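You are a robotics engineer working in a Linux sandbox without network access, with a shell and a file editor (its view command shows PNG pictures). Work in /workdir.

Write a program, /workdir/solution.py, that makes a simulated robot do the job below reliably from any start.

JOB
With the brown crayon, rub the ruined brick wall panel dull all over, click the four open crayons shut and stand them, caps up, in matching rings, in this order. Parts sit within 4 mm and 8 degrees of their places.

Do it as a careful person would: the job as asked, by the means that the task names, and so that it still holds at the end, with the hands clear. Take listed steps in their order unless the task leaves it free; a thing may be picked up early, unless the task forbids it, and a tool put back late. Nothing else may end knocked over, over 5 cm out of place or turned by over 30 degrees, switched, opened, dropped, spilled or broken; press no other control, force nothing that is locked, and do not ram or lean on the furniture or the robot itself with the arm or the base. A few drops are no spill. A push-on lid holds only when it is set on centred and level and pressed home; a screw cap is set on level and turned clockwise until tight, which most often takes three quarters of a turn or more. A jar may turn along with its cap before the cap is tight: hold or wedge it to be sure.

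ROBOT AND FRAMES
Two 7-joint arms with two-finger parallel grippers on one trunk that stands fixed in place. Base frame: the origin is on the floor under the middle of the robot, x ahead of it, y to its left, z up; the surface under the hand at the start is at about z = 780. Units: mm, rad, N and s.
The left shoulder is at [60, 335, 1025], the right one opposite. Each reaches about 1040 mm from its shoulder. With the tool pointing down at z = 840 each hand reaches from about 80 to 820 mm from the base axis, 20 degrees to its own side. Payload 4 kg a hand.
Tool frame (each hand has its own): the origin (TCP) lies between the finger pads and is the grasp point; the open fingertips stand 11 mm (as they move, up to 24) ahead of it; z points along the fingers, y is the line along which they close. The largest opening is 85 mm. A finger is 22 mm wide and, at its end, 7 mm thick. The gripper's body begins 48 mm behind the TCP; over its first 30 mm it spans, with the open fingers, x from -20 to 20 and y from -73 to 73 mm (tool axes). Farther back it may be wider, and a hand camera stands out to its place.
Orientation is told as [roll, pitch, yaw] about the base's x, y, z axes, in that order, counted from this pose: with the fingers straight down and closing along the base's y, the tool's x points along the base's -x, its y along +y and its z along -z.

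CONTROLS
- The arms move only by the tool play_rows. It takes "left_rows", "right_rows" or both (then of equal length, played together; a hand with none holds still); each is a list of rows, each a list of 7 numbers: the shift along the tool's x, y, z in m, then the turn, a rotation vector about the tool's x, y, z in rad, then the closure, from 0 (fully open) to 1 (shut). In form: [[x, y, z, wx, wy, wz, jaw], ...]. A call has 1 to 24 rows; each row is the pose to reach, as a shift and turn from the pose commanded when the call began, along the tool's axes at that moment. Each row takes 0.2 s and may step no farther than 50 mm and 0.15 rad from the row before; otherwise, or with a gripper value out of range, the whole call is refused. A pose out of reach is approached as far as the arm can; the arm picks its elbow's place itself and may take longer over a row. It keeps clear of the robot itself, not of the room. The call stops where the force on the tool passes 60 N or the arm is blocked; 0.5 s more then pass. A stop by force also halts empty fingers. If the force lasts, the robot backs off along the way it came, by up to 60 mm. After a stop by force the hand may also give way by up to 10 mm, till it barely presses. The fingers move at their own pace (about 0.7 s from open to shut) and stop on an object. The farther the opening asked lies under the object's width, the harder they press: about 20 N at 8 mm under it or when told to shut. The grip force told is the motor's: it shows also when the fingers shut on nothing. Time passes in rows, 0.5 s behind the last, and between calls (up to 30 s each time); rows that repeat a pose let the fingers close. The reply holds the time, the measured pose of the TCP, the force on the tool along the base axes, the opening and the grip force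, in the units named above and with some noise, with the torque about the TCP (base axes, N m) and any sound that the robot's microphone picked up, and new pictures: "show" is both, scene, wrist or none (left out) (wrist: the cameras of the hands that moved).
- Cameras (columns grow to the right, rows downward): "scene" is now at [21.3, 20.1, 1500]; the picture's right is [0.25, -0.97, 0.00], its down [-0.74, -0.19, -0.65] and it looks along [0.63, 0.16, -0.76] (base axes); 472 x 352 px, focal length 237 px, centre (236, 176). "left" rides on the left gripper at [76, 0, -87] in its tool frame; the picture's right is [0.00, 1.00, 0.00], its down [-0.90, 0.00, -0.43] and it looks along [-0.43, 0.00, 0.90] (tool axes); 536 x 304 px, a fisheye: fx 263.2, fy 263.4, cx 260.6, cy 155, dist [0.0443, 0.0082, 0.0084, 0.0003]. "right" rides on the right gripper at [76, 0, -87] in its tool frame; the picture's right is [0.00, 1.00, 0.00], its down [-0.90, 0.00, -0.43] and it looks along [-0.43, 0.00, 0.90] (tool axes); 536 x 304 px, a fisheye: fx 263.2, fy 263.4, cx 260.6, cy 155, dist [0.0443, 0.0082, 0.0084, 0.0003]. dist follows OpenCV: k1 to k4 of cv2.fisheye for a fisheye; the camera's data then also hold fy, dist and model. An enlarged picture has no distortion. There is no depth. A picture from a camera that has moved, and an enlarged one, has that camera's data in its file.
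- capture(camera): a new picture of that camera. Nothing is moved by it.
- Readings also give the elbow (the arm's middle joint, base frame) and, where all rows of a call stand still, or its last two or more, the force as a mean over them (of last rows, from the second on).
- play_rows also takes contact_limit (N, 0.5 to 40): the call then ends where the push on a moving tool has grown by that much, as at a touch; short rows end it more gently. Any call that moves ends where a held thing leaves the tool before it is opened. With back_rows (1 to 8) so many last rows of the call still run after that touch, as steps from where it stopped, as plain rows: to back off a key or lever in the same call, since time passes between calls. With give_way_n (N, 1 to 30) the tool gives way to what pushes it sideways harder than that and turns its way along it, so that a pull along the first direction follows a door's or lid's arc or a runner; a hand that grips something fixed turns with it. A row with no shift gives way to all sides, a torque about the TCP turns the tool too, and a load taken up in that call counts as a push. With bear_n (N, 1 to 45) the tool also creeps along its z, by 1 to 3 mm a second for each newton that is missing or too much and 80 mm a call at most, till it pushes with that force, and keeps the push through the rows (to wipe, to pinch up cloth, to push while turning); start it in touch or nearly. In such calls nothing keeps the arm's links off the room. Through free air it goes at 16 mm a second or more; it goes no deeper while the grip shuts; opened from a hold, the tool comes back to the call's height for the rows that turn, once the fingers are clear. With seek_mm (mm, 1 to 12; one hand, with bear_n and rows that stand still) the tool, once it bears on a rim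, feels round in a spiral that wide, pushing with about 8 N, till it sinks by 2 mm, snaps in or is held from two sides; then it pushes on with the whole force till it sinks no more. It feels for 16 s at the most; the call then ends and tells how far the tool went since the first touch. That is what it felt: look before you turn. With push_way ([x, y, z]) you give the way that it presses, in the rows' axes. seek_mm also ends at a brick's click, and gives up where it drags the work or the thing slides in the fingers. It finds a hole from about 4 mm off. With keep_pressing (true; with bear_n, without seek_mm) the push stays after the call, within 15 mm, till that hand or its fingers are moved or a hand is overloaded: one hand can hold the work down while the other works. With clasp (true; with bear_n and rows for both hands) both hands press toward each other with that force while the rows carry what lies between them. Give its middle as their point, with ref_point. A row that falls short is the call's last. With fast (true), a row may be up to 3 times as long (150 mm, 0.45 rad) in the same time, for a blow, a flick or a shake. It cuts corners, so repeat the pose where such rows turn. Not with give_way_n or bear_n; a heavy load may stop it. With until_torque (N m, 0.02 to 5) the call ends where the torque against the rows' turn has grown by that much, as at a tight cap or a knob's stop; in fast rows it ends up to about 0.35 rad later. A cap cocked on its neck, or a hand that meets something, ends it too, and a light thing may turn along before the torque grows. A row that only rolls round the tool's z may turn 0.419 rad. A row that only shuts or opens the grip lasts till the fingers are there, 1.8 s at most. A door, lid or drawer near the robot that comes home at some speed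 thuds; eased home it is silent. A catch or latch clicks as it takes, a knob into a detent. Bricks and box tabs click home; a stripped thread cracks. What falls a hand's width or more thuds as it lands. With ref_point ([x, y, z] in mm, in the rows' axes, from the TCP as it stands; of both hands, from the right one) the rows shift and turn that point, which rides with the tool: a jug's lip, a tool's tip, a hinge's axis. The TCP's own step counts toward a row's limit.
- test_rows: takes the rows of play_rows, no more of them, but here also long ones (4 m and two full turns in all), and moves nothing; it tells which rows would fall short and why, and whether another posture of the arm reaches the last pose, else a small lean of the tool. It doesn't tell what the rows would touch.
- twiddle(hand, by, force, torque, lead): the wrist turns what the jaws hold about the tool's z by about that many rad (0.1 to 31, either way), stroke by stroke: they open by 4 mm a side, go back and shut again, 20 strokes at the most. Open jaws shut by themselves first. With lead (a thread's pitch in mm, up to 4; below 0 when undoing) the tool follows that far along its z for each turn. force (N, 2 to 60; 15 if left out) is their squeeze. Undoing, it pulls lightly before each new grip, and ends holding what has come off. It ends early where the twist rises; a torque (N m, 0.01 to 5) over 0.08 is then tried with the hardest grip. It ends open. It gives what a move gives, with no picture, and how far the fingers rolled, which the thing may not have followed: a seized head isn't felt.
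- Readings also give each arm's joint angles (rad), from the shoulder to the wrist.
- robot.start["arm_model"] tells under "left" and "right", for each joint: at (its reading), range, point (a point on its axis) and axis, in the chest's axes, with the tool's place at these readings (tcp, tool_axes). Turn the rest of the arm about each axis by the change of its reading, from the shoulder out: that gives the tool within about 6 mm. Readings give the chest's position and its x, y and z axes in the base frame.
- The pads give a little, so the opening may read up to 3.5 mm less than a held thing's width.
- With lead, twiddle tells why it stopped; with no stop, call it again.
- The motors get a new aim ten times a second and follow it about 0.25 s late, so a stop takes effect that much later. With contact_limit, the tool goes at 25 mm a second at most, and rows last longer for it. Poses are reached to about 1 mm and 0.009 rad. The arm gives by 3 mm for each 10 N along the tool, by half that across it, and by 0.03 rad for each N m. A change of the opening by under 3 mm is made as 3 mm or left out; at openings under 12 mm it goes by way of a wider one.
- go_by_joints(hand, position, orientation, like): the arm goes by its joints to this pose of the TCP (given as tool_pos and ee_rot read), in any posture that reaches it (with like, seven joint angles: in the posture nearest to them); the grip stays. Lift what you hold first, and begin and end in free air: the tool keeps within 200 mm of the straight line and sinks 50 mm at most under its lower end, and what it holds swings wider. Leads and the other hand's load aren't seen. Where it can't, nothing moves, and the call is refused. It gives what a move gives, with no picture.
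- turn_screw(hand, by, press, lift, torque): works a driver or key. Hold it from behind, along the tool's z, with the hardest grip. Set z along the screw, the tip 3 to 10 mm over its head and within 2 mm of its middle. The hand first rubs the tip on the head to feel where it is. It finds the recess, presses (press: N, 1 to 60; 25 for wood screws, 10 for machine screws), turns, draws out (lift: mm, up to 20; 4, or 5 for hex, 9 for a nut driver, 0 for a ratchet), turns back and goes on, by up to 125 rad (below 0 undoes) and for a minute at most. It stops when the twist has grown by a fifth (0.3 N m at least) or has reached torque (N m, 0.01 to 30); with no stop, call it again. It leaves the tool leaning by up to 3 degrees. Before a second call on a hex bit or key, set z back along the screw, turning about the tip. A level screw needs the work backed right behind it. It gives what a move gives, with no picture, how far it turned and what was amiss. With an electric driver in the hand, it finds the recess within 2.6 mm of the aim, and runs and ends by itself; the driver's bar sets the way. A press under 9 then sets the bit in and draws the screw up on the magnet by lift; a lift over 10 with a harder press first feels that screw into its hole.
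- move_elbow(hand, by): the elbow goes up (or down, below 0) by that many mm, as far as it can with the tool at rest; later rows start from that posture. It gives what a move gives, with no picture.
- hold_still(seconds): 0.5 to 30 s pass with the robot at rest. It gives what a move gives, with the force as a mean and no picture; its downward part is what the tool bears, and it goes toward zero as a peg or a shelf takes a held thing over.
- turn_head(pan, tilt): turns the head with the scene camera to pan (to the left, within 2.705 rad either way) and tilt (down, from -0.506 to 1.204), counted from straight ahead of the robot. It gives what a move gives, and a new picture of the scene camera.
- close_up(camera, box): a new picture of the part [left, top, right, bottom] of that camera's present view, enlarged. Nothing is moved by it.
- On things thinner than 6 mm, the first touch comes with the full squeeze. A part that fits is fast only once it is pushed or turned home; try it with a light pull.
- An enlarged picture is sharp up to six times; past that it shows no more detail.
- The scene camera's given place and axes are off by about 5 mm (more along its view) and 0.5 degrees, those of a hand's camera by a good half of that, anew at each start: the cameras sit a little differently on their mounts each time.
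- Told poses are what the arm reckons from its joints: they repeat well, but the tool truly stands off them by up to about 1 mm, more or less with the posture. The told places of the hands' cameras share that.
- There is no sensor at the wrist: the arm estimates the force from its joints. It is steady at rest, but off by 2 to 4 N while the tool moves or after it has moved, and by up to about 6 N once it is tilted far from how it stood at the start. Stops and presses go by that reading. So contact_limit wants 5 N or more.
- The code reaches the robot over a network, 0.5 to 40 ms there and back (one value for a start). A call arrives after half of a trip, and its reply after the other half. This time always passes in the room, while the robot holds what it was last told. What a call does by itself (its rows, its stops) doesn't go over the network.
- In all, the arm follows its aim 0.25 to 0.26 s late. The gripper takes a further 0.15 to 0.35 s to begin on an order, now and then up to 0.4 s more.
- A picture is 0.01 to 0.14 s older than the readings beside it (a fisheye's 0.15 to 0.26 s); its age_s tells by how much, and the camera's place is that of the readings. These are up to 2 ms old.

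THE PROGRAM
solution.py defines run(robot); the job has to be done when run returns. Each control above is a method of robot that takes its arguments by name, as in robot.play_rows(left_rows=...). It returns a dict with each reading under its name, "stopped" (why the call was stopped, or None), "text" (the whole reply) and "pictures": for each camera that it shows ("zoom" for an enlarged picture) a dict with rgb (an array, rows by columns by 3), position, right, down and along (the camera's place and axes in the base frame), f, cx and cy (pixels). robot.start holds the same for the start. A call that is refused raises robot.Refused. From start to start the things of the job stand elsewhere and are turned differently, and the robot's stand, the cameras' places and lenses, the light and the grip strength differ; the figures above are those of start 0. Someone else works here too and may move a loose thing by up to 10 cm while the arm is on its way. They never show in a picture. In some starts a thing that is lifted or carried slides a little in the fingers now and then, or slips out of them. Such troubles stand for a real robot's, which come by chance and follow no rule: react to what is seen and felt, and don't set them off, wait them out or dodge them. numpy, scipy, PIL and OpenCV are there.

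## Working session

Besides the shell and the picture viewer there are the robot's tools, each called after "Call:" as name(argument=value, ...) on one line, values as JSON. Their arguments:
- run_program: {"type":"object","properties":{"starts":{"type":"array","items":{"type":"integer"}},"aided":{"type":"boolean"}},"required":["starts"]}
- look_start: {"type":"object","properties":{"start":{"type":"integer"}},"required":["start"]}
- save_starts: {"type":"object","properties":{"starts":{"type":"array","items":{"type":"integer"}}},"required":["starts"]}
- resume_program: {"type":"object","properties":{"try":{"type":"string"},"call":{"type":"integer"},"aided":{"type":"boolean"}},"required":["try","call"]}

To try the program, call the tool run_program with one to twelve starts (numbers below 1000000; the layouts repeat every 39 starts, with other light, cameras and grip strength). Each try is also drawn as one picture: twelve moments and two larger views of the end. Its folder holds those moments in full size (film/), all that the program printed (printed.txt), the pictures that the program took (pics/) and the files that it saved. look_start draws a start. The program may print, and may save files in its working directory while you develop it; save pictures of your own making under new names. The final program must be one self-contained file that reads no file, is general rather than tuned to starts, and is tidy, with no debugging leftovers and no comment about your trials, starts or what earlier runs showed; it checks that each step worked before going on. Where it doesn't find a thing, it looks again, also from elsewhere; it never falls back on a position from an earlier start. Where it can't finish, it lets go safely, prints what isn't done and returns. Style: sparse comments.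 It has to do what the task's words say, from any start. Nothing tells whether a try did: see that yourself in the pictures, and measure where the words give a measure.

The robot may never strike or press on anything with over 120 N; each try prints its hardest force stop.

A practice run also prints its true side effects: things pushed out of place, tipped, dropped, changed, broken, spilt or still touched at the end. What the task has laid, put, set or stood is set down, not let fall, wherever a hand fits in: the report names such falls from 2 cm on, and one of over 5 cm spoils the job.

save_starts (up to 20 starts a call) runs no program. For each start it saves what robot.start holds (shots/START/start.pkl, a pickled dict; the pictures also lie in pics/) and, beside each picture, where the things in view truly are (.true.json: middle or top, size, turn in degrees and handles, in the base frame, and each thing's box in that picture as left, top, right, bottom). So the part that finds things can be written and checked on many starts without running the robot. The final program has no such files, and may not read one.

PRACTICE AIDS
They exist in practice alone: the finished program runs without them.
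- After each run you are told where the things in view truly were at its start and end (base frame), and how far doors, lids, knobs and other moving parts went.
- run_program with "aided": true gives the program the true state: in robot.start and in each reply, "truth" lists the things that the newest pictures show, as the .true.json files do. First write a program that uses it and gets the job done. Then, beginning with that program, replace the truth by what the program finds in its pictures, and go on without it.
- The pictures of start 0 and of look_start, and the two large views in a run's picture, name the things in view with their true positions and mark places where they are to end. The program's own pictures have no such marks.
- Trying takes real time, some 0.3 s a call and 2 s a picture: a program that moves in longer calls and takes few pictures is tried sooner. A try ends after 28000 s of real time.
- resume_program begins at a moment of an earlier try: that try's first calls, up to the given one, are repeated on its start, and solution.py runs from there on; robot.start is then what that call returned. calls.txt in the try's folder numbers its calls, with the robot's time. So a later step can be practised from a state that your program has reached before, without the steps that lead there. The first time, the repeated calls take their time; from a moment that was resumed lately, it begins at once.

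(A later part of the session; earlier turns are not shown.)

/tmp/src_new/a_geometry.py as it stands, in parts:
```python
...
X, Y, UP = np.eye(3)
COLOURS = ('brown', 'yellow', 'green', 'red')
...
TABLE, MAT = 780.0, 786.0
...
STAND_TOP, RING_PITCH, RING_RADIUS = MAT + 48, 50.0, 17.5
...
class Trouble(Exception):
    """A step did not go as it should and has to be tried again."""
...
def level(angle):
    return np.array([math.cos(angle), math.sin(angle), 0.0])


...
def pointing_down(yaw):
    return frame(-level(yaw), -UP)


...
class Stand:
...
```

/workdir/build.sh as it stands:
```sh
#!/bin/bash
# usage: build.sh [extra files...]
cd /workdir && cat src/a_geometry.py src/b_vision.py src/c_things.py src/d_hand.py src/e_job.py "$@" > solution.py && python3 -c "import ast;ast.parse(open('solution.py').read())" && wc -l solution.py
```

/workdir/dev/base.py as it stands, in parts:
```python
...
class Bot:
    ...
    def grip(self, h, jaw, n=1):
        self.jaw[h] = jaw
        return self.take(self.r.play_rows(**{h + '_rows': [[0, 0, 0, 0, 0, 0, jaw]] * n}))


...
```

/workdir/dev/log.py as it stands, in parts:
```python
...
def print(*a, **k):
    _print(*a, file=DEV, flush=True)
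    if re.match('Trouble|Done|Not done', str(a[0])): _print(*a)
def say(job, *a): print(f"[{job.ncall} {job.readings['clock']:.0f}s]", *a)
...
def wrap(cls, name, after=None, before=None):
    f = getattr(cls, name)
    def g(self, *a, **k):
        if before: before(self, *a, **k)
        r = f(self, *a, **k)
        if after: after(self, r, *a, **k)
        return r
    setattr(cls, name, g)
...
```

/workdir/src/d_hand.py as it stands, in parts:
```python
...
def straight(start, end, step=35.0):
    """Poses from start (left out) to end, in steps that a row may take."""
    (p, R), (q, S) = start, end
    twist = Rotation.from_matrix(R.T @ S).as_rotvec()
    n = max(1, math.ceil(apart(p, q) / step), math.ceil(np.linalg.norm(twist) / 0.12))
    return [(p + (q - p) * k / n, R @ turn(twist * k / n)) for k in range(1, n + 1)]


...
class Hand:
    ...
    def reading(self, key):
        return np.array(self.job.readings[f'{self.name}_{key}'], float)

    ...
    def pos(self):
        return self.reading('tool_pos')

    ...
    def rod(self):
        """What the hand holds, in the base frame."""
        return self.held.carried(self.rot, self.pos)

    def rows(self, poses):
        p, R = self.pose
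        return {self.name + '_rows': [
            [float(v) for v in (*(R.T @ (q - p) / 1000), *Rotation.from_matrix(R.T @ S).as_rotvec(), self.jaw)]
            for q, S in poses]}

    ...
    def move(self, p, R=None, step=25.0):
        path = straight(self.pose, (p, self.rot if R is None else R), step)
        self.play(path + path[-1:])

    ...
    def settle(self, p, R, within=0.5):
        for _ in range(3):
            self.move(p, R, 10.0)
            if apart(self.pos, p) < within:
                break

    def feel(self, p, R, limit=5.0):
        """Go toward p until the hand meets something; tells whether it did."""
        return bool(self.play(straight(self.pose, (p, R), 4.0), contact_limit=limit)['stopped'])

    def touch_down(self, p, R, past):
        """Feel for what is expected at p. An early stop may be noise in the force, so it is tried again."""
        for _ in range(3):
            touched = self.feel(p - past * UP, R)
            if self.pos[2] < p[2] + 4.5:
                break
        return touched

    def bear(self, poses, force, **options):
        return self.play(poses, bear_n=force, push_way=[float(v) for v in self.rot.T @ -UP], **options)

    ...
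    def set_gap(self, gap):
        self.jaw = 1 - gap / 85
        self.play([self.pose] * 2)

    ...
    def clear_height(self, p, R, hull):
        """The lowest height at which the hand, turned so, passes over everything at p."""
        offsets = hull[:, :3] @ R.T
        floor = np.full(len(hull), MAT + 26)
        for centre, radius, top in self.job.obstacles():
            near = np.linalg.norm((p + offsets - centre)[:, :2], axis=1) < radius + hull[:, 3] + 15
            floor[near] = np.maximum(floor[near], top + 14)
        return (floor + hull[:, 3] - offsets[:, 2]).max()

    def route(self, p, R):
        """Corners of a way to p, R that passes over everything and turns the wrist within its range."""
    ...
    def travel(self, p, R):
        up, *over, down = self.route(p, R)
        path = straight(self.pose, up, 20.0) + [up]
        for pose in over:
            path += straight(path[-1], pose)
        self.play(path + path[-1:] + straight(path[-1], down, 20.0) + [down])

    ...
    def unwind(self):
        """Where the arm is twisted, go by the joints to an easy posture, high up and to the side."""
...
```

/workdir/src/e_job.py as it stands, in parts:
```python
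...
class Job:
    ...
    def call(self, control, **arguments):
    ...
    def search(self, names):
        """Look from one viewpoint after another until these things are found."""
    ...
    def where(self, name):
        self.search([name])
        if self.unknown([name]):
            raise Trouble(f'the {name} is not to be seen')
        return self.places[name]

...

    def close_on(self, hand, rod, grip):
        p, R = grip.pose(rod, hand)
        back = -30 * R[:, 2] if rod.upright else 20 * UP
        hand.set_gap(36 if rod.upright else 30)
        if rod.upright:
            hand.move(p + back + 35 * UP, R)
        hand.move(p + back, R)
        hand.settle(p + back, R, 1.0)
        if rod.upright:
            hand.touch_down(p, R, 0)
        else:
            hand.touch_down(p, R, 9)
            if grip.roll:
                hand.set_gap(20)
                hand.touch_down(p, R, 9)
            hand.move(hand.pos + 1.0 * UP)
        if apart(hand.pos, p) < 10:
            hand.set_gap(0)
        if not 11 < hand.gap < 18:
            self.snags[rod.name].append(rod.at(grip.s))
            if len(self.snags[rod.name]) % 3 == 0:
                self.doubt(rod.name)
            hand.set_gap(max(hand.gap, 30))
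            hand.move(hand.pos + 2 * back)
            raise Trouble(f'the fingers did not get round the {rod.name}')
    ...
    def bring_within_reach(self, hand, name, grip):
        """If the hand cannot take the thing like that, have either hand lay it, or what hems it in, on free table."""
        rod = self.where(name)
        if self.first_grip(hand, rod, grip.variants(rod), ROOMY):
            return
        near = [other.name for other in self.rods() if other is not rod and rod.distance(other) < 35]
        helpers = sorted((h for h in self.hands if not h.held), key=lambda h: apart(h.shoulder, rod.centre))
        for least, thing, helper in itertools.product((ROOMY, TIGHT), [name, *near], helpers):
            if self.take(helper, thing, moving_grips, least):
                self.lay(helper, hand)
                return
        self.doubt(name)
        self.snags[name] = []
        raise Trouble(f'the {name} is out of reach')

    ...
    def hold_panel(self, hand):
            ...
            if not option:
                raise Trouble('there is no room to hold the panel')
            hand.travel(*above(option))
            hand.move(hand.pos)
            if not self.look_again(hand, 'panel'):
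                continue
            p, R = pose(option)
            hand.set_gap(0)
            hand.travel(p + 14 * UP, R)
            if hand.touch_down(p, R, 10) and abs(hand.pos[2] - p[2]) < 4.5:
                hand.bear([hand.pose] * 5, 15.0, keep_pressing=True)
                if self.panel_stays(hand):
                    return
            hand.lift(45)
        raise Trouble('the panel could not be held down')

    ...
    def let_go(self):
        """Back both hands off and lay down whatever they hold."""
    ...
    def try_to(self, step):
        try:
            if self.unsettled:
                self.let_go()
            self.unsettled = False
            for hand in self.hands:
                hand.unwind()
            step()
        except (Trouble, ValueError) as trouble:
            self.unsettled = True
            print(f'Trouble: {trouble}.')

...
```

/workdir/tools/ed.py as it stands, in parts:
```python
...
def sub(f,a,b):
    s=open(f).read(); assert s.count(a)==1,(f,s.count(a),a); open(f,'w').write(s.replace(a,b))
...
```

```bash
cd /workdir; cat src/c_things.py; cat dev/log.py; ls runs/043_start35102/film runs/043_start35102/pics
```

```text
# ---------------------------------------------------------------- panel and stand

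def panel_outline(panel, eye):
    """Silhouette of the panel: the foot of the sides that face the eye, else the edge of the top."""
    parts = []
    t = np.linspace(-0.85, 0.85, 14)
    for u, v in ((1, 0), (-1, 0), (0, 1), (0, -1)):
        points = panel.at(panel.half[0] * (u + t * abs(v)), panel.half[1] * (v + t * abs(u)))
        normal = panel.at(u, v) - panel.centre
        if normal @ (eye - points[0]) > 0:
            points[:, 2] = MAT
        parts.append((points, np.tile(normal, (len(t), 1)), np.tile(3 * np.cross(UP, normal), (len(t), 1))))
    return [np.vstack(column) for column in zip(*parts)]


def panel_likeness(view, panel, margin):
    u, v = np.meshgrid(*(np.linspace(-h + 3, h - 3, 13) for h in panel.half))
    points, normals, _ = panel_outline(panel, view.eye)
    inner, outer = (view.shade('warm', points + d * normals).mean() for d in (-margin, margin))
    return min(1.0, view.shade('brick', panel.at(u, v)).mean() / 0.35) * (inner - outer)


def shifted(panel, x):
    return replace(panel, centre=panel.centre + [x[0], x[1], 0], angle=panel.angle + x[2] / 80)


def fit_panel(view, panel):
    """Glare may hide an edge, so the outline's size is left free too."""
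    def outline(x, _):
        return panel_outline(replace(shifted(panel, x), half=x[3:] + panel.half), view.eye)

    panel = shifted(panel, climb(lambda x: panel_likeness(view, shifted(panel, x), 4), [0] * 3, [4] * 3, 2)[1])
    panel = shifted(panel, fit_edges([view], outline, [5.0] * 3 + [4.0] * 2, (5, 3), lambda v: v.tint('warm'))[0])
    return panel_likeness(view, panel, 3), panel


def find_panel(view, area):
    found = []
    for spot in view.spots('brick', PANEL_TOP, 90, area, 3):
        start = Panel(spot, 0.0)
        _, x = max((climb(lambda x: panel_likeness(view, shifted(start, x), 12), [0, 0, 80 * angle], [12] * 3, 2)
                    for angle in np.radians(np.arange(0, 180, 20))), key=lambda t: t[0])
        score, panel = fit_panel(view, shifted(start, x))
        quarters = round(panel.angle / (math.pi / 2)) - 1
        half = PANEL_HALF[::-1] if quarters % 2 else PANEL_HALF
        found.append((score, Panel(panel.centre, panel.angle - quarters * math.pi / 2, half)))
    return found


def redness(view, panel):
    """How much redder than green each patch of the panel is; brown wax makes it less so."""
    u, v = np.meshgrid(*(np.linspace(-h + 5, h - 5, 100) for h in panel.half))
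    patches = view.sample(view.rgb, panel.at(u, v)).reshape(5, 20, 5, 20, 3).mean((1, 3)) + 0.01
    return np.log(patches[..., 0] / patches[..., 1])


def ring_outline(centres, radius=RING_RADIUS):
    normals = np.array([level(a) for a in np.linspace(0, 2 * math.pi, 32, endpoint=False)] * len(centres))
    return np.repeat(centres, 32, 0) + radius * normals, normals, np.cross(UP, normals)


def ring_likeness(view, centre, colour):
    on, off = (ring_outline([centre], r)[0] for r in (13.5, 21.0))
    if colour != 'brown':
        return view.shade(colour, on).mean() - view.shade(colour, off).mean()
    dark, light = (view.sample(view.rgb, points).max(1) for points in (on, off))
    return ramp(dark / (light + 0.01), 0.9, 0.65).mean()


def find_stand(view, area):
    def corners(x):
        reach = RING_PITCH / math.sqrt(2)
        return np.array([[x[0], x[1], STAND_TOP] + reach * level(x[2] / 35 + k * math.pi / 2) for k in range(4)])

    def score(x, order):
        return np.mean([ring_likeness(view, centre, colour) for centre, colour in zip(corners(x), order)])

    trials = []
    for spot in view.spots('green', STAND_TOP, 45, area, 4):
        _, (gx, gy) = climb(lambda x: ring_likeness(view, [*x, STAND_TOP], 'green'), spot[:2], [6, 6], 3)
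        for angle in np.radians(np.arange(0, 360, 10)):
            x = [*([gx, gy] - RING_PITCH / math.sqrt(2) * level(angle)[:2]), 35 * angle]
            for rest in itertools.permutations(('brown', 'yellow', 'red')):
                trials.append((score(x, ('green', *rest)), x, ('green', *rest)))
    if not trials:
        return []
    _, x, order = max(trials, key=lambda t: t[0])
    _, x = climb(lambda x: score(x, order), x, [2, 2, 2], 2)
    x += fit_edges([view], lambda d, _: ring_outline(corners(x + d)), [4.0] * 3, (4, 2.5))[0]
    return [(score(x, order), Stand(corners(x).mean(0), dict(zip(order, corners(x)))))]


def fit_ring(view, centre, colour):
    _, x = climb(lambda x: ring_likeness(view, centre + flat(x), colour) - 0.004 * np.hypot(*x), [0, 0], [3, 3], 2)
    x += fit_edges([view], lambda d, _: ring_outline([centre + flat(x + d)]), [3.0, 3.0], (4, 2.5))[0]
    return ring_likeness(view, centre + flat(x), colour), centre + flat(x)


def cross_sights(views, points):
    """Where two lines of sight cross, seen from above. Each view is moved up or down to agree with that."""
    sights = [point - view.eye for view, point in zip(views, points)]
    beyond = np.linalg.solve(np.transpose([sights[0][:2], -sights[1][:2]]), (points[1] - points[0])[:2])
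    for view, sight, share in zip(views, sights, beyond):
        view.eye = view.eye - share * sight[2] * UP
    return points[0] + beyond[0] * flat(sights[0])


# ================= development logging
import pickle, sys, time, traceback
np.set_printoptions(precision=1, suppress=True, linewidth=200)
LOG = []
TRUE = {}; FRESH = {}
NAMES = {'panel': 'ruined brick wall panel', 'stand': 'crayon stand'}
def tname(n): return NAMES.get(n, n.replace(' cap', ' crayon cap'))
_print = print
DEV = open('dev.txt', 'w')
def print(*a, **k):
    _print(*a, file=DEV, flush=True)
    if re.match('Trouble|Done|Not done', str(a[0])): _print(*a)
def say(job, *a): print(f"[{job.ncall} {job.readings['clock']:.0f}s]", *a)
_call = Job.call
def call(self, control, **kw):
    self.ncall = getattr(self, 'ncall', 0) + 1
    if control == 'go_by_joints': self.q0 = np.array(self.readings[kw['hand'] + '_joint angles'])
    if self.readings['clock'] > 2600 or COUNT['look'] > 26 or COUNT['trouble'] > 9: raise SystemExit('dev budget')
    r = _call(self, control, **kw)
    for t in r.get('truth') or []: TRUE[t['name']] = t; FRESH[t['name']] = self.ncall
    if control == 'go_by_joints': say(self, 'joints', kw['hand'], self.q0, '->', np.array(r[kw['hand'] + '_joint angles']))
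    if r.get('heard'): say(self, 'heard', r['heard'])
    if r.get('stopped') and 'contact_limit' not in kw: say(self, 'STOP', r['stopped'])
    if control == 'test_rows' and 'every row is in reach' not in r['text'].lower(): say(self, 'noreach', r['text'][:150].replace('\n', ' '))
    return r
Job.call = call
COUNT = Counter()
_play = Hand.play
def play(self, poses, **k):
    try: return _play(self, poses, **k)
    except Trouble as t:
        if 'get there' in str(t) and not k: say(self.job, 'SHORT', self.name, 'at', self.pos, 'for', poses[-1][0], 'q', self.reading('joint angles'), [f.name for f in traceback.extract_stack()[-7:-1]])
        raise
Hand.play = play
def rod_err(rod, R=np.eye(3)):
    t = TRUE.get(tname(rod.name))
    if not t: return ''
    k = TRUE.get(rod.colour + ' crayon twist knob') if rod.kind != 'cap' else None
    return f"err {R.T @ (rod.centre - t['centre'])}" + (f" axerr {R.T @ (rod.axis - k['axis']) * 57}" if k else f" tilt {t['tilt']}/{math.degrees(math.acos(abs(rod.axis[2]))):.0f} yaw {t['yaw']}")
def wrap(cls, name, after=None, before=None):
    f = getattr(cls, name)
    def g(self, *a, **k):
        if before: before(self, *a, **k)
        r = f(self, *a, **k)
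        if after: after(self, r, *a, **k)
        return r
    setattr(cls, name, g)
def thing_err(job, name, hand):
    th = job.places.get(name); t = TRUE.get(tname(name))
    if th is None or name in job.doubted: return 'NOT FOUND'
    if isinstance(th, Rod): return f"{th.centre} {'UP' if th.upright else round(math.degrees(bearing(th.axis)))} " + rod_err(th, hand.rot)
    return f"{th.centre} " + (f"{math.degrees(th.angle):.1f}" if name == 'panel' else '') + (f" err {(th.centre - t['centre'])[:2]}" if t else '')
wrap(Job, 'note', lambda j, r, name, th: say(j, 'note', name, getattr(th, 'kind', ''), thing_err(j, name, j.left)) if sys._getframe(2).f_code.co_name == 'search' else None)
wrap(Job, 'look_down', before=lambda *a: COUNT.update(['look']))
wrap(Job, 'let_go', before=lambda *a: COUNT.update(['trouble']))
wrap(Job, 'push_cap_home', before=lambda j: say(j, '  q', j.left.reading('joint angles'), j.right.reading('joint angles')))
wrap(Job, 'check_wax', before=lambda j, h, *a: say(j, '  q', j.left.reading('joint angles'), j.right.reading('joint angles')))
wrap(Job, 'watch', lambda j, r, ring: say(j, '  q', j.left.reading('joint angles'), j.right.reading('joint angles')))
_choose = Hand.choose
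def choose(self, options, poses, gap=None, target=None, least=TIGHT, enough=4.0):
    r = _choose(self, options, poses, gap, target, least, enough)
    if enough != 4.0: say(self.job, '  skews', self.name, r, np.round([[self.clearance(*pose, gap, target) for pose in poses(o)] for o in options], 1).tolist())
    rooms = [min(self.clearance(*pose, gap, target) for pose in poses(o)) for o in ([r] if r else options)]
    if rooms and max(rooms) < -2: say(self.job, '  tight', self.name, target and target.name, r, np.round(max(rooms), 1))
    return r
Hand.choose = choose
SCORES = []
wrap(Job, 'judge', lambda j, r, name, hand, p: SCORES.append(f'{r[0]:.2f}'))
def scores():
    s = ' '.join(SCORES[-4:]); SCORES.clear(); return 'sc ' + s
wrap(Job, 'look_again', before=lambda *a: SCORES.clear())
wrap(Job, 'look_again', lambda j, r, hand, name: say(j, 'look', hand.name, name, r, scores(), thing_err(j, name, hand)))
wrap(Job, 'panel_stays', lambda j, r, hand: say(j, 'stays', r, thing_err(j, 'panel', hand)))
wrap(Job, 'close_on', lambda j, r, hand, rod, grip: say(j, 'took', hand.name, rod.name, 'roll', grip.roll, 'gap', hand.gap, hand.reading('gripper_force'), hand.held.centre, hand.held.axis * 10, 'q', hand.reading('joint angles')))
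wrap(Hand, 'calibrate', lambda h, r: say(h.job, 'calib', h.name, h.camera_shift, 'q', h.reading('joint angles')))
wrap(Hand, 'feel', lambda h, r, p, R, *a: say(h.job, '  feel', h.name, r, 'short', h.pos - p, 'z', round(h.pos[2], 1), 'F', h.before, h.reading('ft_force'), f"mouth {h.job.mouth():.1f} FL {h.job.left.reading('ft_force')}" if h.job.left.held and h.job.right.held else ''))
BEAR = []
wrap(Hand, 'bear', lambda h, r, poses, f, **k: BEAR.append(f"{h.pos[2]:.1f}/{h.reading('ft_force')[2]:.0f}"))
def flush(h, *a):
    if BEAR: say(h.job, '  bear', ' '.join(BEAR)); BEAR.clear()
wrap(Hand, 'lift', before=flush)
wrap(Hand, 'idle_force', lambda h, r: say(h.job, 'idle', r))
def pre(h, *a): h.before = h.reading('ft_force')
wrap(Hand, 'feel', before=pre)
for n in ('rub', 'cap', 'stand_up', 'let_go', 'lay'):
    wrap(Job, n, before=lambda j, *a, n=n: say(j, '==', n, getattr(a[0], 'name', a[0]) if a else ''))
def vkey(v):
    return ({k: x for k, x in v.data.items() if k != 'rgb'}, int(np.asarray(v.data['rgb'])[::16, ::16].astype(int).sum()), v.eye,
            v.rgb.sum((0, 1), dtype=float) * 255 / np.asarray(v.data['rgb'], float).sum((0, 1)))
_find_rods = find_rods
def find_rods(view, area, colour, kind, panel=None):
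    r = _find_rods(view, area, colour, kind, panel)
    n = tname(Rod(colour, kind, X, X).name)
    LOG.append(('find', vkey(view), area, colour, kind, panel and panel.__dict__, TRUE.get(n) if FRESH.get(n, -9) >= JOB.ncall - 8 else None, JOB.ncall))
    return r
_fit_held = fit_held
CHEAT = False
def true_held(held, p, R):
    t = TRUE.get(tname(held.name))
    if not t or FRESH.get(t['name'], -9) < JOB.ncall - 1: return None
    ax = R @ held.axis
    k = TRUE.get(held.colour + ' crayon twist knob') if held.kind != 'cap' else None
    if k and FRESH[k['name']] >= JOB.ncall - 1: a = np.array(k['axis'], float)
    else:
        ti, ya = math.radians(t['tilt']), math.radians(t['yaw'])
        cands = [s * (math.sin(ti) * level(ya + q * math.pi / 2) + math.cos(ti) * UP) for s in (1, -1) for q in range(4)]
        a = max(cands, key=lambda c: c @ ax)
        if held.kind != 'cap' and abs(a @ ax) < 0.9: a = ax
        if held.kind == 'cap' or not k: a = flat(unit(flat(ax))) * math.sqrt(1 - a[2] ** 2) + a[2] * UP
    return replace(held, centre=np.array(t['centre'], float), axis=unit(a)).carried(R.T, -R.T @ p)
def diff(a, b):
    """slide, sink at the pads, lateral, tilt, swing"""
    sink = np.cross(b.axis, Y); s = (PAD_MIDDLE - b.centre) @ b.axis
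    d = a.at(s) - b.at(s)
    return np.array([d @ b.axis, d @ sink, d[1], 57.3 * (a.axis - b.axis) @ sink, 57.3 * (a.axis - b.axis)[1]])
def fit_held(held, p, R, views, search=True):
    score, new = _fit_held(held, p, R, views, search)
    true = true_held(held, p, R)
    note = f"prior-true {diff(held, true)} fit-true {diff(new, true)}" if true else f"fit-prior {diff(new, held)}"
    if KEEP: LOG.append(('held', held.__dict__, p, R, [vkey(v) for v in views], search, true and true.__dict__, JOB.ncall))
    if CHEAT and true and (score < 0.3 or np.abs(diff(new, true) / [2.5, 2, 2, 2.5, 2.5]).max() > 1):
        note += ' CHEAT'; new = true; s0 = score; score = 1.0; note += f' {s0:.2f}'
    say(JOB, f"   held {held.name} n{len(views)} sc {score:.2f}", note, (TRUE.get('brown crayon stick') or {}).get('now', '') if held.colour == 'brown' else '')
    return score, new
_see_ring = Job.see_ring
def see_ring(self, colour, views):
    centre = self.places['stand'].rings[colour]
    T = TRUE.get('crayon stand'); z = np.array([v.eye[2] for v in views])
    LOG.append(('ring', [vkey(v) for v in views], centre, colour, T, JOB.ncall))
    new = _see_ring(self, colour, views)
    err = ''
    if T:
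        rings = [np.array(T['centre']) + 35.36 * level(math.radians(T['yaw'] + 45 + 90 * k)) for k in range(4)]
        err = min((new - r for r in rings), key=np.linalg.norm)[:2]
    print(f"   ring {colour} n{len(views)} {new[:2]} d {(new - centre)[:2]} err {err} dz {np.array([v.eye[2] for v in views]) - z}")
    return new
Job.see_ring = see_ring
_standing = standing_likeness
def standing_likeness(view, crayon):
    s = _standing(view, crayon); print(f'   standing {crayon.colour} {s:.2f}', rod_err(crayon)); return s
KEEP = True
wrap(Job, 'panel_redness', lambda j, r: say(j, 'redness', j.viewpoint[0].name, j.viewpoint[1:], np.round(100 * (r if j.fresh is None else j.fresh - r)).astype(int).tolist()))
RESUME = None
def enc(t): return t and (type(t).__name__, t.__dict__)
def dec(t): return t and globals()[t[0]](**t[1])
def checkpoint(j):
    st = dict(places={k: enc(v) for k, v in j.places.items()}, blocked=[enc(b) for b in j.blocked],
              views=[(v.data, v.eye) for v in j.table_views],
              hands=[dict(jaw=h.jaw, lens=h.lens, camera_shift=h.camera_shift, gains=h.gains) for h in j.hands], held=[enc(h.held) for h in j.hands],
              strokes=[j.sweeps[h] for h in j.hands], vp=j.viewpoint and (j.viewpoint[0].name, *j.viewpoint[1:]), plain={k: getattr(j, k) for k in ('fresh', 'dull', 'sweeps_wanted', 'doubted', 'shut', 'stood', 'ncall', 'mistakes')})
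    pickle.dump(st, open(f'ck_{j.ncall}.pkl', 'wb'))
def restore(robot, f):
    st = pickle.load(open(f, 'rb'))
    robot.start['pictures'] = dict(left=None, right=None)
    j = Job(robot)
    j.places = {k: dec(v) for k, v in st['places'].items()}; j.blocked = [dec(b) for b in st['blocked']]
    j.table_views = [View(d, e - np.array(d['position'])) for d, e in st['views']]
    for h, d, held, n in zip(j.hands, st['hands'], st['held'], st['strokes']):
        h.__dict__.update(d); h.held = dec(held); j.sweeps[h] = n
    j.viewpoint = st['vp'] and (getattr(j, st['vp'][0]), *st['vp'][1:]); j.__dict__.update(st['plain'])
    return j
for n in ('rub', 'cap', 'stand_up'):
    wrap(Job, n, before=lambda j, *a: checkpoint(j))
def tweak(job): pass
def run(robot):
    global JOB
    if RESUME: JOB = restore(robot, RESUME)
    else: JOB = Job(robot); JOB.ncall = 0
    try:
        tweak(JOB)
        JOB.work()
    except (Exception, SystemExit):
        traceback.print_exc(file=__import__('sys').stdout, limit=-3)
    say(JOB, 'END', JOB.dull, JOB.shut, JOB.stood)
    if KEEP: pickle.dump(LOG, open('log.pkl', 'wb'))
runs/043_start35102/film:
00_456s.png
01_456s.png
02_456s.png
03_464s.png
04_464s.png
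05_464s.png
06_464s.png
07_464s.png
08_464s.png
09_464s.png
10_464s.png
11_464s.png

runs/043_start35102/pics:
211_scene.json
211_scene.png
212_left.json
212_left.png
213_right.json
213_right.png
```

```bash
cd /workdir; cat > dev/probe2.py <<'E'


def run(robot):
    np.set_printoptions(precision=1, suppress=True, linewidth=200)
    robot.start['pictures'] = dict(left=None, right=None)
    job = Job(robot)
    c = np.array([708.3, 93.2, STAND_TOP])
    job.places['stand'] = Stand(c, {k: c + 35.36 * level(math.pi / 4 + i * math.pi / 2) for i, k in enumerate(COLOURS)})
    h = job.left
    h.jaw = 1.0
    def truth():
        for t in robot.capture(camera='scene').get('truth') or []:
            if t['name'] == 'crayon stand':
                return t
    print(truth())
    p, R = np.array([370.0, 340.0, 930.0]), pointing_down(1)
    up, *over, down = h.route(p, R)
    path = straight(h.pose, up, 20.0) + [up]
    for pose in over:
        path += straight(path[-1], pose)
    path = path + path[-1:] + straight(path[-1], down, 20.0) + [down]
    print(len(path))
    for k in range(0, 10):
        r = job.call('play_rows', **h.rows(path[k:k + 1]))
        t = truth()
        print(k, path[k][0], h.pos, 'tip', h.pos + h.rot @ [-11, 0, 24], 'F', h.reading('ft_force'), 'q', h.reading('joint angles'), t and (t['centre'], t['yaw']))
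E
./build.sh dev/probe2.py
```

```text
1640 solution.py
```

Call:
resume_program(try="039_start35102", call=168, aided=true)

```text
start 35102: the program ran to its end; ended at 467 s after 21 calls; force stops 0; side effects: crayon brown is still touched; picture: runs/044_start35102/film.png
truly, at the start (base frame, mm): brown crayon middle [579.0, -204.0, 794.0], turned -128.0 degrees; ruined brick wall panel middle [713.0, -145.0, 790.0], turned -104.0 degrees; crayon stand middle [710.0, 95.0, 810.0], turned -90.0 degrees; red crayon middle [605.0, 65.0, 794.0], turned 0.0 degrees; green crayon middle [550.0, 65.0, 794.0], turned 0.0 degrees; yellow crayon middle [825.0, -270.0, 794.0], turned 0.0 degrees; red crayon cap middle [680.0, -10.0, 794.0], turned 90.0 degrees; brown crayon cap middle [680.0, -290.0, 806.0], turned -90.0 degrees; green crayon cap middle [565.0, -60.0, 794.0], turned 90.0 degrees; yellow crayon cap middle [750.0, -260.0, 794.0], turned 90.0 degrees; brown crayon twist knob middle [547.0, -244.0, 794.0], turned to 1260.0 degrees (shut 0.0, open 1260.0); brown crayon stick middle [613.0, -162.0, 794.0], slid to 28.0 (shut 0.0, open 28.0); wet paste panel middle [570.0, -425.0, 782.0], turned -96.0 degrees; glass craft mat middle [695.0, -100.0, 783.0], turned -90.0 degrees; green crayon stick middle [550.0, 26.0, 794.0], slid to 14.0 (shut 0.0, open 28.0); green crayon twist knob middle [550.0, 117.0, 794.0], turned to 630.0 degrees (shut 0.0, open 1260.0)
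truly, at the end (base frame, mm): brown crayon middle [715.0, -147.0, 873.0], turned 2.0 degrees; ruined brick wall panel middle [713.0, -146.0, 790.0], turned -104.0 degrees; crayon stand middle [710.0, 95.0, 810.0], turned -90.0 degrees; red crayon middle [605.0, 65.0, 794.0], turned 0.0 degrees; green crayon middle [550.0, 65.0, 794.0], turned 0.0 degrees; yellow crayon middle [825.0, -270.0, 794.0], turned 0.0 degrees; red crayon cap middle [680.0, -10.0, 794.0], turned 90.0 degrees; brown crayon cap middle [680.0, -290.0, 806.0], turned -90.0 degrees; green crayon cap middle [565.0, -60.0, 794.0], turned 90.0 degrees; yellow crayon cap middle [750.0, -260.0, 794.0], turned 90.0 degrees; brown crayon stick middle [714.0, -148.0, 821.0], slid to 26.9 (shut 0.0, open 28.0); brown crayon twist knob middle [716.0, -147.0, 925.0], turned to 1208.6 degrees (shut 0.0, open 1260.0); glass craft mat middle [695.0, -100.0, 783.0], turned -90.0 degrees; green crayon twist knob middle [550.0, 117.0, 794.0], turned to 630.0 degrees (shut 0.0, open 1260.0); glazed brick panel middle [575.0, 230.0, 782.0], turned -85.0 degrees; yellow crayon twist knob middle [825.0, -218.0, 794.0], turned to 630.0 degrees (shut 0.0, open 1260.0)
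truly, parts that move: brown crayon twist knob turns from 0 (shut) to 1260 (open) degrees: 1260 at the start, 1208.6 to 1260 on the way, 1208.6 at the end; brown crayon stick slides from 0 (shut) to 28 (open) mm: 28 at the start, 26.9 to 28 on the way, 26.9 at the end; green crayon stick slides from 0 (shut) to 28 (open) mm: 14 at the start, 14 to 14 on the way, 14 at the end; green crayon twist knob turns from 0 (shut) to 1260 (open) degrees: 630 at the start, 630 to 630 on the way, 630 at the end; yellow crayon twist knob turns from 0 (shut) to 1260 (open) degrees: 630 at the start, 630 to 630 on the way, 630 at the end
{'name': 'crayon stand', 'centre': [710.0, 95.0, 810.0], 'size': [98.0, 98.0, 48.0], 'yaw': -90.0, 'tilt': 0, 'foot_top_z': [786.0, 834.0]}
21
0 [731.8  22.5 871.4] [731.8  22.2 871.5] tip [731.5  12.7 846.9] F [-1.2  1.  -2.2] q [ 0.1  1.2 -0.1  0.7 -0.7  1.2  1.7] ([710.0, 95.0, 810.0], -90.0)
1 [731.8  22.5 871.4] [731.7  22.2 871.2] tip [731.4  12.7 846.6] F [-1.2  1.1 -2.4] q [ 0.1  1.2 -0.1  0.7 -0.7  1.2  1.7] ([710.0, 95.0, 810.0], -90.0)
2 [709.2  42.3 875. ] [709.3  43.5 875.3] tip [709.4  35.1 850.3] F [0.  0.9 0. ] q [ 0.1  1.1 -0.1  0.9 -0.7  1.2  1.8] ([710.0, 95.0, 810.0], -90.0)
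3 [686.6  62.2 878.7] [686.4  61.4 878.7] tip [686.9  54.3 853.3] F [-0.1  1.  -0.5] q [ 0.1  1.  -0.1  1.  -0.7  1.2  1.9] ([710.0, 95.0, 810.0], -90.0)
4 [664.   82.  882.4] [663.4  83.  881.8] tip [664.4  77.3 856.1] F [ 1.   0.1 -1. ] q [ 0.1  0.9 -0.1  1.1 -0.7  1.1  1.9] ([710.0, 95.0, 810.0], -90.0)
5 [641.3 101.9 886. ] [642.1 101.3 886.5] tip [643.4  96.7 860.5] F [ 0.2  0.9 -0.1] q [ 0.   0.9 -0.1  1.2 -0.6  1.1  1.9] ([710.0, 95.0, 810.0], -90.0)
6 [618.7 121.7 889.7] [617.9 121.5 889.4] tip [619.8 118.2 863.3] F [ 0.7 -0.3 -0.6] q [ 0.   0.8 -0.1  1.3 -0.6  1.   2. ] ([710.0, 95.0, 810.0], -90.0)
7 [596.1 141.6 893.4] [597.2 141.9 894.4] tip [599.3 139.7 868.2] F [1.3 0.3 0. ] q [ 0.   0.7 -0.1  1.4 -0.5  1.   2. ] ([710.0, 95.0, 810.0], -90.0)
8 [573.5 161.4 897. ] [573.4 160.9 897.1] tip [576.  160.2 870.8] F [0.5 1.6 0.7] q [ 0.1  0.7 -0.   1.5 -0.5  1.   2.1] ([710.0, 95.0, 810.0], -90.0)
9 [550.9 181.2 900.7] [550.1 181.4 900.1] tip [552.9 181.7 873.8] F [ 0.7  1.7 -0.1] q [ 0.   0.6 -0.   1.6 -0.5  1.   2.1] ([710.0, 95.0, 810.0], -90.0)
```

```bash
cd /workdir; python3 - <<'E'
s=open('dev/probe2.py').read()
i=s.index('    for k in range(0, 10):')
s=s[:i]+'''    DZ = 0.0
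    path = [(q + DZ * UP, Q) for q, Q in path]
    r = job.call('play_rows', **h.rows(path))
    print(r['text'][:600])
    print(truth())
'''
open('dev/probe3.py','w').write(s)
E
./build.sh dev/probe3.py
```

```text
1641 solution.py
```

Call:
resume_program(try="039_start35102", call=168, aided=true)

```text
start 35102: the program ran to its end; ended at 464 s after 3 calls; force stops 0; side effects: crayon brown is still touched; picture: runs/045_start35102/film.png
truly, at the start (base frame, mm): brown crayon middle [579.0, -204.0, 794.0], turned -128.0 degrees; ruined brick wall panel middle [713.0, -145.0, 790.0], turned -104.0 degrees; crayon stand middle [710.0, 95.0, 810.0], turned -90.0 degrees; red crayon middle [605.0, 65.0, 794.0], turned 0.0 degrees; green crayon middle [550.0, 65.0, 794.0], turned 0.0 degrees; yellow crayon middle [825.0, -270.0, 794.0], turned 0.0 degrees; red crayon cap middle [680.0, -10.0, 794.0], turned 90.0 degrees; brown crayon cap middle [680.0, -290.0, 806.0], turned -90.0 degrees; green crayon cap middle [565.0, -60.0, 794.0], turned 90.0 degrees; yellow crayon cap middle [750.0, -260.0, 794.0], turned 90.0 degrees; brown crayon twist knob middle [547.0, -244.0, 794.0], turned to 1260.0 degrees (shut 0.0, open 1260.0); brown crayon stick middle [613.0, -162.0, 794.0], slid to 28.0 (shut 0.0, open 28.0); wet paste panel middle [570.0, -425.0, 782.0], turned -96.0 degrees; glass craft mat middle [695.0, -100.0, 783.0], turned -90.0 degrees; green crayon stick middle [550.0, 26.0, 794.0], slid to 14.0 (shut 0.0, open 28.0); green crayon twist knob middle [550.0, 117.0, 794.0], turned to 630.0 degrees (shut 0.0, open 1260.0)
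truly, at the end (base frame, mm): brown crayon middle [715.0, -147.0, 873.0], turned 3.0 degrees; ruined brick wall panel middle [713.0, -146.0, 790.0], turned -104.0 degrees; crayon stand middle [710.0, 95.0, 810.0], turned -90.0 degrees; red crayon middle [605.0, 65.0, 794.0], turned 0.0 degrees; green crayon middle [550.0, 65.0, 794.0], turned 0.0 degrees; yellow crayon middle [825.0, -270.0, 794.0], turned 0.0 degrees; red crayon cap middle [680.0, -10.0, 794.0], turned 90.0 degrees; brown crayon cap middle [680.0, -290.0, 806.0], turned -90.0 degrees; green crayon cap middle [565.0, -60.0, 794.0], turned 90.0 degrees; yellow crayon cap middle [750.0, -260.0, 794.0], turned 90.0 degrees; brown crayon stick middle [714.0, -147.0, 821.0], slid to 26.9 (shut 0.0, open 28.0); brown crayon twist knob middle [716.0, -147.0, 925.0], turned to 1208.6 degrees (shut 0.0, open 1260.0); glass craft mat middle [695.0, -100.0, 783.0], turned -90.0 degrees; yellow crayon twist knob middle [825.0, -218.0, 794.0], turned to 630.0 degrees (shut 0.0, open 1260.0); practice brick panel middle [828.0, -80.0, 788.0], turned -93.0 degrees; yellow crayon stick middle [825.0, -310.0, 794.0], slid to 14.0 (shut 0.0, open 28.0)
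truly, parts that move: brown crayon twist knob turns from 0 (shut) to 1260 (open) degrees: 1260 at the start, 1208.6 to 1260 on the way, 1208.6 at the end; brown crayon stick slides from 0 (shut) to 28 (open) mm: 28 at the start, 26.9 to 28 on the way, 26.9 at the end; green crayon stick slides from 0 (shut) to 28 (open) mm: 14 at the start, 14 to 14 on the way, 14 at the end; green crayon twist knob turns from 0 (shut) to 1260 (open) degrees: 630 at the start, 630 to 630 on the way, 630 at the end; yellow crayon twist knob turns from 0 (shut) to 1260 (open) degrees: 630 at the start, 630 to 630 on the way, 630 at the end; yellow crayon stick slides from 0 (shut) to 28 (open) mm: 14 at the start, 14 to 14 on the way, 14 at the end
{'name': 'crayon stand', 'centre': [710.0, 95.0, 810.0], 'size': [98.0, 98.0, 48.0], 'yaw': -90.0, 'tilt': 0, 'foot_top_z': [786.0, 834.0]}
21
clock: 463.7
left_tool_pos: [370.8, 340.8, 928.8]
left_ee_rot: [-0.003, 0.002, 0.998]
left_ft_force: [0.7, -0.4, 0.3]
left_mean force: [0.35, -0.08, 0.42]
left_moment: [0.09, -0.06, 0.04]
left_finger_gap: 0.0
left_gripper_force: 25.8
left_joint angles: [0.031, 0.164, 0.086, 2.103, -0.021, 0.874, 2.208]
left_elbow: [129.0, 333.1, 1439.8]
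right_tool_pos: [696.7, -148.4, 864.2]
right_ee_rot: [0.002, -0.782, 0.049]
right_ft_force: [2.0, 0.0, 1.0]
right_mean force: [1.99, -0.1, 0.88]
right_moment: [0.13, 0.34, -0.04]
right_finger_gap: 14.4
right_gripper_force: 35.2
right_joint angles: [0.82, 0.798,
{'name': 'crayon stand', 'centre': [710.0, 95.0, 810.0], 'size': [98.0, 98.0, 48.0], 'yaw': -90.0, 'tilt': 0, 'foot_top_z': [786.0, 834.0]}
```

```bash
cd /workdir; python3 - <<'E'
s=open('dev/probe3.py').read()
s=s.replace("    print(truth())\n    p, R","    p, R").replace("DZ = 0.0","DZ = -3.0").replace("    print(r['text'][:600])\n","")
open('dev/probe4.py','w').write(s)
E
./build.sh dev/probe4.py
```

```text
1639 solution.py
```

Call:
resume_program(try="039_start35102", call=168, aided=true)

```text
start 35102: the program ran to its end; ended at 464 s after 2 calls; force stops 0; side effects: crayon brown is still touched; picture: runs/046_start35102/film.png
truly, at the start (base frame, mm): brown crayon middle [579.0, -204.0, 794.0], turned -128.0 degrees; ruined brick wall panel middle [713.0, -145.0, 790.0], turned -104.0 degrees; crayon stand middle [710.0, 95.0, 810.0], turned -90.0 degrees; red crayon middle [605.0, 65.0, 794.0], turned 0.0 degrees; green crayon middle [550.0, 65.0, 794.0], turned 0.0 degrees; yellow crayon middle [825.0, -270.0, 794.0], turned 0.0 degrees; red crayon cap middle [680.0, -10.0, 794.0], turned 90.0 degrees; brown crayon cap middle [680.0, -290.0, 806.0], turned -90.0 degrees; green crayon cap middle [565.0, -60.0, 794.0], turned 90.0 degrees; yellow crayon cap middle [750.0, -260.0, 794.0], turned 90.0 degrees; brown crayon twist knob middle [547.0, -244.0, 794.0], turned to 1260.0 degrees (shut 0.0, open 1260.0); brown crayon stick middle [613.0, -162.0, 794.0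], slid to 28.0 (shut 0.0, open 28.0); wet paste panel middle [570.0, -425.0, 782.0], turned -96.0 degrees; glass craft mat middle [695.0, -100.0, 783.0], turned -90.0 degrees; green crayon stick middle [550.0, 26.0, 794.0], slid to 14.0 (shut 0.0, open 28.0); green crayon twist knob middle [550.0, 117.0, 794.0], turned to 630.0 degrees (shut 0.0, open 1260.0)
truly, at the end (base frame, mm): brown crayon middle [715.0, -147.0, 873.0], turned 3.0 degrees; ruined brick wall panel middle [713.0, -146.0, 790.0], turned -104.0 degrees; crayon stand middle [710.0, 95.0, 810.0], turned -90.0 degrees; red crayon middle [605.0, 65.0, 794.0], turned 0.0 degrees; green crayon middle [550.0, 65.0, 794.0], turned 0.0 degrees; yellow crayon middle [825.0, -270.0, 794.0], turned 0.0 degrees; red crayon cap middle [680.0, -10.0, 794.0], turned 90.0 degrees; brown crayon cap middle [680.0, -290.0, 806.0], turned -90.0 degrees; green crayon cap middle [565.0, -60.0, 794.0], turned 90.0 degrees; yellow crayon cap middle [750.0, -260.0, 794.0], turned 90.0 degrees; brown crayon stick middle [714.0, -147.0, 821.0], slid to 26.9 (shut 0.0, open 28.0); brown crayon twist knob middle [716.0, -147.0, 925.0], turned to 1208.6 degrees (shut 0.0, open 1260.0); glass craft mat middle [695.0, -100.0, 783.0], turned -90.0 degrees; yellow crayon twist knob middle [825.0, -218.0, 794.0], turned to 630.0 degrees (shut 0.0, open 1260.0); practice brick panel middle [828.0, -80.0, 788.0], turned -93.0 degrees; yellow crayon stick middle [825.0, -310.0, 794.0], slid to 14.0 (shut 0.0, open 28.0)
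truly, parts that move: brown crayon twist knob turns from 0 (shut) to 1260 (open) degrees: 1260 at the start, 1208.6 to 1260 on the way, 1208.6 at the end; brown crayon stick slides from 0 (shut) to 28 (open) mm: 28 at the start, 26.9 to 28 on the way, 26.9 at the end; green crayon stick slides from 0 (shut) to 28 (open) mm: 14 at the start, 14 to 14 on the way, 14 at the end; green crayon twist knob turns from 0 (shut) to 1260 (open) degrees: 630 at the start, 630 to 630 on the way, 630 at the end; yellow crayon twist knob turns from 0 (shut) to 1260 (open) degrees: 630 at the start, 630 to 630 on the way, 630 at the end; yellow crayon stick slides from 0 (shut) to 28 (open) mm: 14 at the start, 14 to 14 on the way, 14 at the end
21
{'name': 'crayon stand', 'centre': [710.0, 95.0, 810.0], 'size': [98.0, 98.0, 48.0], 'yaw': -90.0, 'tilt': 0, 'foot_top_z': [786.0, 834.0]}
```

```bash
cd /workdir; sed -i 's/DZ = -3.0/DZ = -11.0/' dev/probe4.py; ./build.sh dev/probe4.py
```

```text
1639 solution.py
```

Call:
resume_program(try="039_start35102", call=168, aided=true)

```text
start 35102: the program ran to its end; ended at 464 s after 2 calls; force stops 0; side effects: crayon brown is still touched; picture: runs/047_start35102/film.png
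truly, at the start (base frame, mm): brown crayon middle [579.0, -204.0, 794.0], turned -128.0 degrees; ruined brick wall panel middle [713.0, -145.0, 790.0], turned -104.0 degrees; crayon stand middle [710.0, 95.0, 810.0], turned -90.0 degrees; red crayon middle [605.0, 65.0, 794.0], turned 0.0 degrees; green crayon middle [550.0, 65.0, 794.0], turned 0.0 degrees; yellow crayon middle [825.0, -270.0, 794.0], turned 0.0 degrees; red crayon cap middle [680.0, -10.0, 794.0], turned 90.0 degrees; brown crayon cap middle [680.0, -290.0, 806.0], turned -90.0 degrees; green crayon cap middle [565.0, -60.0, 794.0], turned 90.0 degrees; yellow crayon cap middle [750.0, -260.0, 794.0], turned 90.0 degrees; brown crayon twist knob middle [547.0, -244.0, 794.0], turned to 1260.0 degrees (shut 0.0, open 1260.0); brown crayon stick middle [613.0, -162.0, 794.0], slid to 28.0 (shut 0.0, open 28.0); wet paste panel middle [570.0, -425.0, 782.0], turned -96.0 degrees; glass craft mat middle [695.0, -100.0, 783.0], turned -90.0 degrees; green crayon stick middle [550.0, 26.0, 794.0], slid to 14.0 (shut 0.0, open 28.0); green crayon twist knob middle [550.0, 117.0, 794.0], turned to 630.0 degrees (shut 0.0, open 1260.0)
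truly, at the end (base frame, mm): brown crayon middle [715.0, -147.0, 873.0], turned 3.0 degrees; ruined brick wall panel middle [713.0, -146.0, 790.0], turned -104.0 degrees; crayon stand middle [710.0, 95.0, 810.0], turned -90.0 degrees; red crayon middle [605.0, 65.0, 794.0], turned 0.0 degrees; green crayon middle [550.0, 65.0, 794.0], turned 0.0 degrees; yellow crayon middle [825.0, -270.0, 794.0], turned 0.0 degrees; red crayon cap middle [680.0, -10.0, 794.0], turned 90.0 degrees; brown crayon cap middle [680.0, -290.0, 806.0], turned -90.0 degrees; green crayon cap middle [565.0, -60.0, 794.0], turned 90.0 degrees; yellow crayon cap middle [750.0, -260.0, 794.0], turned 90.0 degrees; brown crayon stick middle [714.0, -147.0, 821.0], slid to 26.9 (shut 0.0, open 28.0); brown crayon twist knob middle [716.0, -147.0, 925.0], turned to 1208.6 degrees (shut 0.0, open 1260.0); glass craft mat middle [695.0, -100.0, 783.0], turned -90.0 degrees; yellow crayon twist knob middle [825.0, -218.0, 794.0], turned to 630.0 degrees (shut 0.0, open 1260.0); practice brick panel middle [828.0, -80.0, 788.0], turned -93.0 degrees; yellow crayon stick middle [825.0, -310.0, 794.0], slid to 14.0 (shut 0.0, open 28.0)
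truly, parts that move: brown crayon twist knob turns from 0 (shut) to 1260 (open) degrees: 1260 at the start, 1208.6 to 1260 on the way, 1208.6 at the end; brown crayon stick slides from 0 (shut) to 28 (open) mm: 28 at the start, 26.9 to 28 on the way, 26.9 at the end; green crayon stick slides from 0 (shut) to 28 (open) mm: 14 at the start, 14 to 14 on the way, 14 at the end; green crayon twist knob turns from 0 (shut) to 1260 (open) degrees: 630 at the start, 630 to 630 on the way, 630 at the end; yellow crayon twist knob turns from 0 (shut) to 1260 (open) degrees: 630 at the start, 630 to 630 on the way, 630 at the end; yellow crayon stick slides from 0 (shut) to 28 (open) mm: 14 at the start, 14 to 14 on the way, 14 at the end
21
{'name': 'crayon stand', 'centre': [710.0, 95.0, 810.0], 'size': [98.0, 98.0, 48.0], 'yaw': -90.0, 'tilt': 0, 'foot_top_z': [786.0, 834.0]}
```

```bash
cd /workdir; cat tools/ed.py; python3 - <<'E'
exec(open('/workdir/tools/ed.py').read())
sub(D, "floor = np.full(len(hull), MAT + 26)", "floor = np.full(len(hull), STAND_TOP + 8)")
sub(D, '''    def bear(self, poses, force, **options):''', '''    def come_down(self, p, R):
        """Sink to p, gently from above the stand's height on. Tells whether the way was free."""
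        self.move(p + 32 * UP, R)
        return not self.feel(p, R, 9.0)

    def bear(self, poses, force, **options):''')
sub(J, '''    def close_on(self, hand, rod, grip):
        p, R = grip.pose(rod, hand)
        back = -30 * R[:, 2] if rod.upright else 20 * UP
        hand.set_gap(36 if rod.upright else 30)
        if rod.upright:
            hand.move(p + back + 35 * UP, R)
        hand.move(p + back, R)
        hand.settle(p + back, R, 1.0)
        if rod.upright:
            hand.touch_down(p, R, 0)
        else:
            hand.touch_down(p, R, 9)
            if grip.roll:
                hand.set_gap(20)
                hand.touch_down(p, R, 9)
            hand.move(hand.pos + 1.0 * UP)
''', '''    def close_on(self, hand, rod, grip):
        p, R = grip.pose(rod, hand)
        back = -30 * R[:, 2] if rod.upright else 20 * UP
        hand.set_gap(36 if rod.upright else 30)
        if hand.come_down(p + back, R):
            hand.settle(p + back, R, 1.0)
            hand.touch_down(p, R, 0 if rod.upright else 9)
            if not rod.upright:
                if grip.roll:
                    hand.set_gap(20)
                    hand.touch_down(p, R, 9)
                hand.move(hand.pos + 1.0 * UP)
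''')
sub(J, '''            hand.travel(p + 14 * UP, R)
            if hand.touch_down(p, R, 10) and abs(hand.pos[2] - p[2]) < 4.5:
''', '''            hand.travel(p + 46 * UP, R)
            if hand.come_down(p + 14 * UP, R) and hand.touch_down(p, R, 10) and abs(hand.pos[2] - p[2]) < 4.5:
''')
sub(J, '''            if self.unsettled:
                self.let_go()
            self.unsettled = False
            for hand in self.hands:
                hand.unwind()
            step()
''', '''            if self.unsettled:
                self.let_go()
                self.doubted.add('stand')
            self.unsettled = False
            for hand in self.hands:
                hand.unwind()
            step()
''')
E
grep -n "where('stand')\|'stand'" src/e_job.py
```

```text
A,B,C,D,J=['/workdir/src/'+f for f in ('a_geometry.py','b_vision.py','c_things.py','d_hand.py','e_job.py')]
def sub(f,a,b):
    s=open(f).read(); assert s.count(a)==1,(f,s.count(a),a); open(f,'w').write(s.replace(a,b))
def between(f,a,b,new):
    """replace from a up to (not including) b; b None = end"""
    s=open(f).read(); assert s.count(a)==1,(f,s.count(a),a); i=s.index(a); j=s.index(b,i+1) if b else len(s)
    open(f,'w').write(s[:i]+new+s[j:])
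46:SIZES = {'panel': 115, 'stand': 80, 'crayon': 95, 'cap': 45}
103:        stand = self.places.get('stand')
113:        if name in ('panel', 'stand'):
135:        stand, crayon = self.places.get('stand'), self.places.get(rod.colour + ' crayon')
226:        self.search(['stand', 'panel'] + [f'{colour} {part}' for part in ('crayon', 'cap') for colour in COLOURS])
227:        self.where('stand')
559:        rings = self.places['stand'].rings
562:            self.doubted.add('stand')
585:        ring = self.where('stand').rings[colour]
636:        stand = self.places.get('stand')
651:                self.doubted.add('stand')
```

```bash
cd /workdir; python3 - <<'E'
exec(open('/workdir/tools/ed.py').read())
sub(J, '''                self.let_go()
                self.doubted.add('stand')
''', '''                self.let_go()
                # The stand may have been moved into the hands' way.
                self.doubted.add('stand')
''')
sub(J, '''on free table."""
        rod = self.where(name)
''', '''on free table."""
        self.search(['stand'])
        rod = self.where(name)
''')
E
cat dev/drop.py; cat dev/rubonly.py
cat > dev/moved.py <<'E'


def tweak(job):
    """Skip the rubbing; believe the stand to be elsewhere; force a trouble while standing."""
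    _survey = Job.survey
    def survey(self):
        _survey(self)
        self.dull = True
        s = self.places['stand']
        d = np.array([60.0, 75.0, 0.0])
        self.places['stand'] = Stand(s.centre + d, {k: v + d for k, v in s.rings.items()})
    Job.survey = survey
    _stand_up = Job.stand_up
    done = set()
    def stand_up(self, colour):
        if len(self.stood) in (2, 3) and colour not in done:
            done.add(colour)
            raise Trouble('forced')
        _stand_up(self, colour)
    Job.stand_up = stand_up
    wrap(Job, 'spot', lambda j, r, name, *a: say(j, 'spot', name, round(float(r[0]), 2), r[1] and r[1].centre) if name == 'stand' else None)
    wrap(Hand, 'come_down', lambda h, r, p, R: say(h.job, 'down', h.name, r, h.pos - p))
_run = run
def run(robot):
    if not robot.start.get('pictures') or 'left' not in robot.start['pictures'] or 'right' not in robot.start['pictures']:
        robot.start['pictures'] = {n: robot.capture(camera=n)['pictures'][n] for n in ('left', 'right')}
    _run(robot)
E
./build.sh dev/log.py dev/moved.py
```

```text
def tweak(job):
    rng = np.random.default_rng(int(np.asarray(job.robot.start['pictures']['left']['rgb'], np.int64).sum()) % 2 ** 31)
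    picks = set(rng.choice(np.arange(1, 26), 2, replace=False).tolist())
    print('picks', picks)
    count = Counter()
    _travel = Hand.travel
    def travel(self, p, R):
        count['n'] += bool(self.held)
        if self.held and count['n'] in picks:
            up, *over, down = self.route(p, R)
            path = straight(self.pose, up, 20.0) + [up]
            for pose in over:
                path += straight(path[-1], pose)
            self.play(path[:rng.integers(1, len(path) + 1)])
            say(job, 'DROP', self.name, self.held.name, self.held.kind, self.rod.centre, self.rod.axis, sys._getframe(1).f_code.co_name)
            for jaw in (0.7, 1.0):
                self.jaw = jaw
                job.call('play_rows', **self.rows([self.pose] * 2))
            job.check_holds()
        _travel(self, p, R)
    Hand.travel = travel
def tweak(job):
    def stop(self, colour): raise SystemExit('rub only')
    Job.cap = stop
1822 solution.py
```

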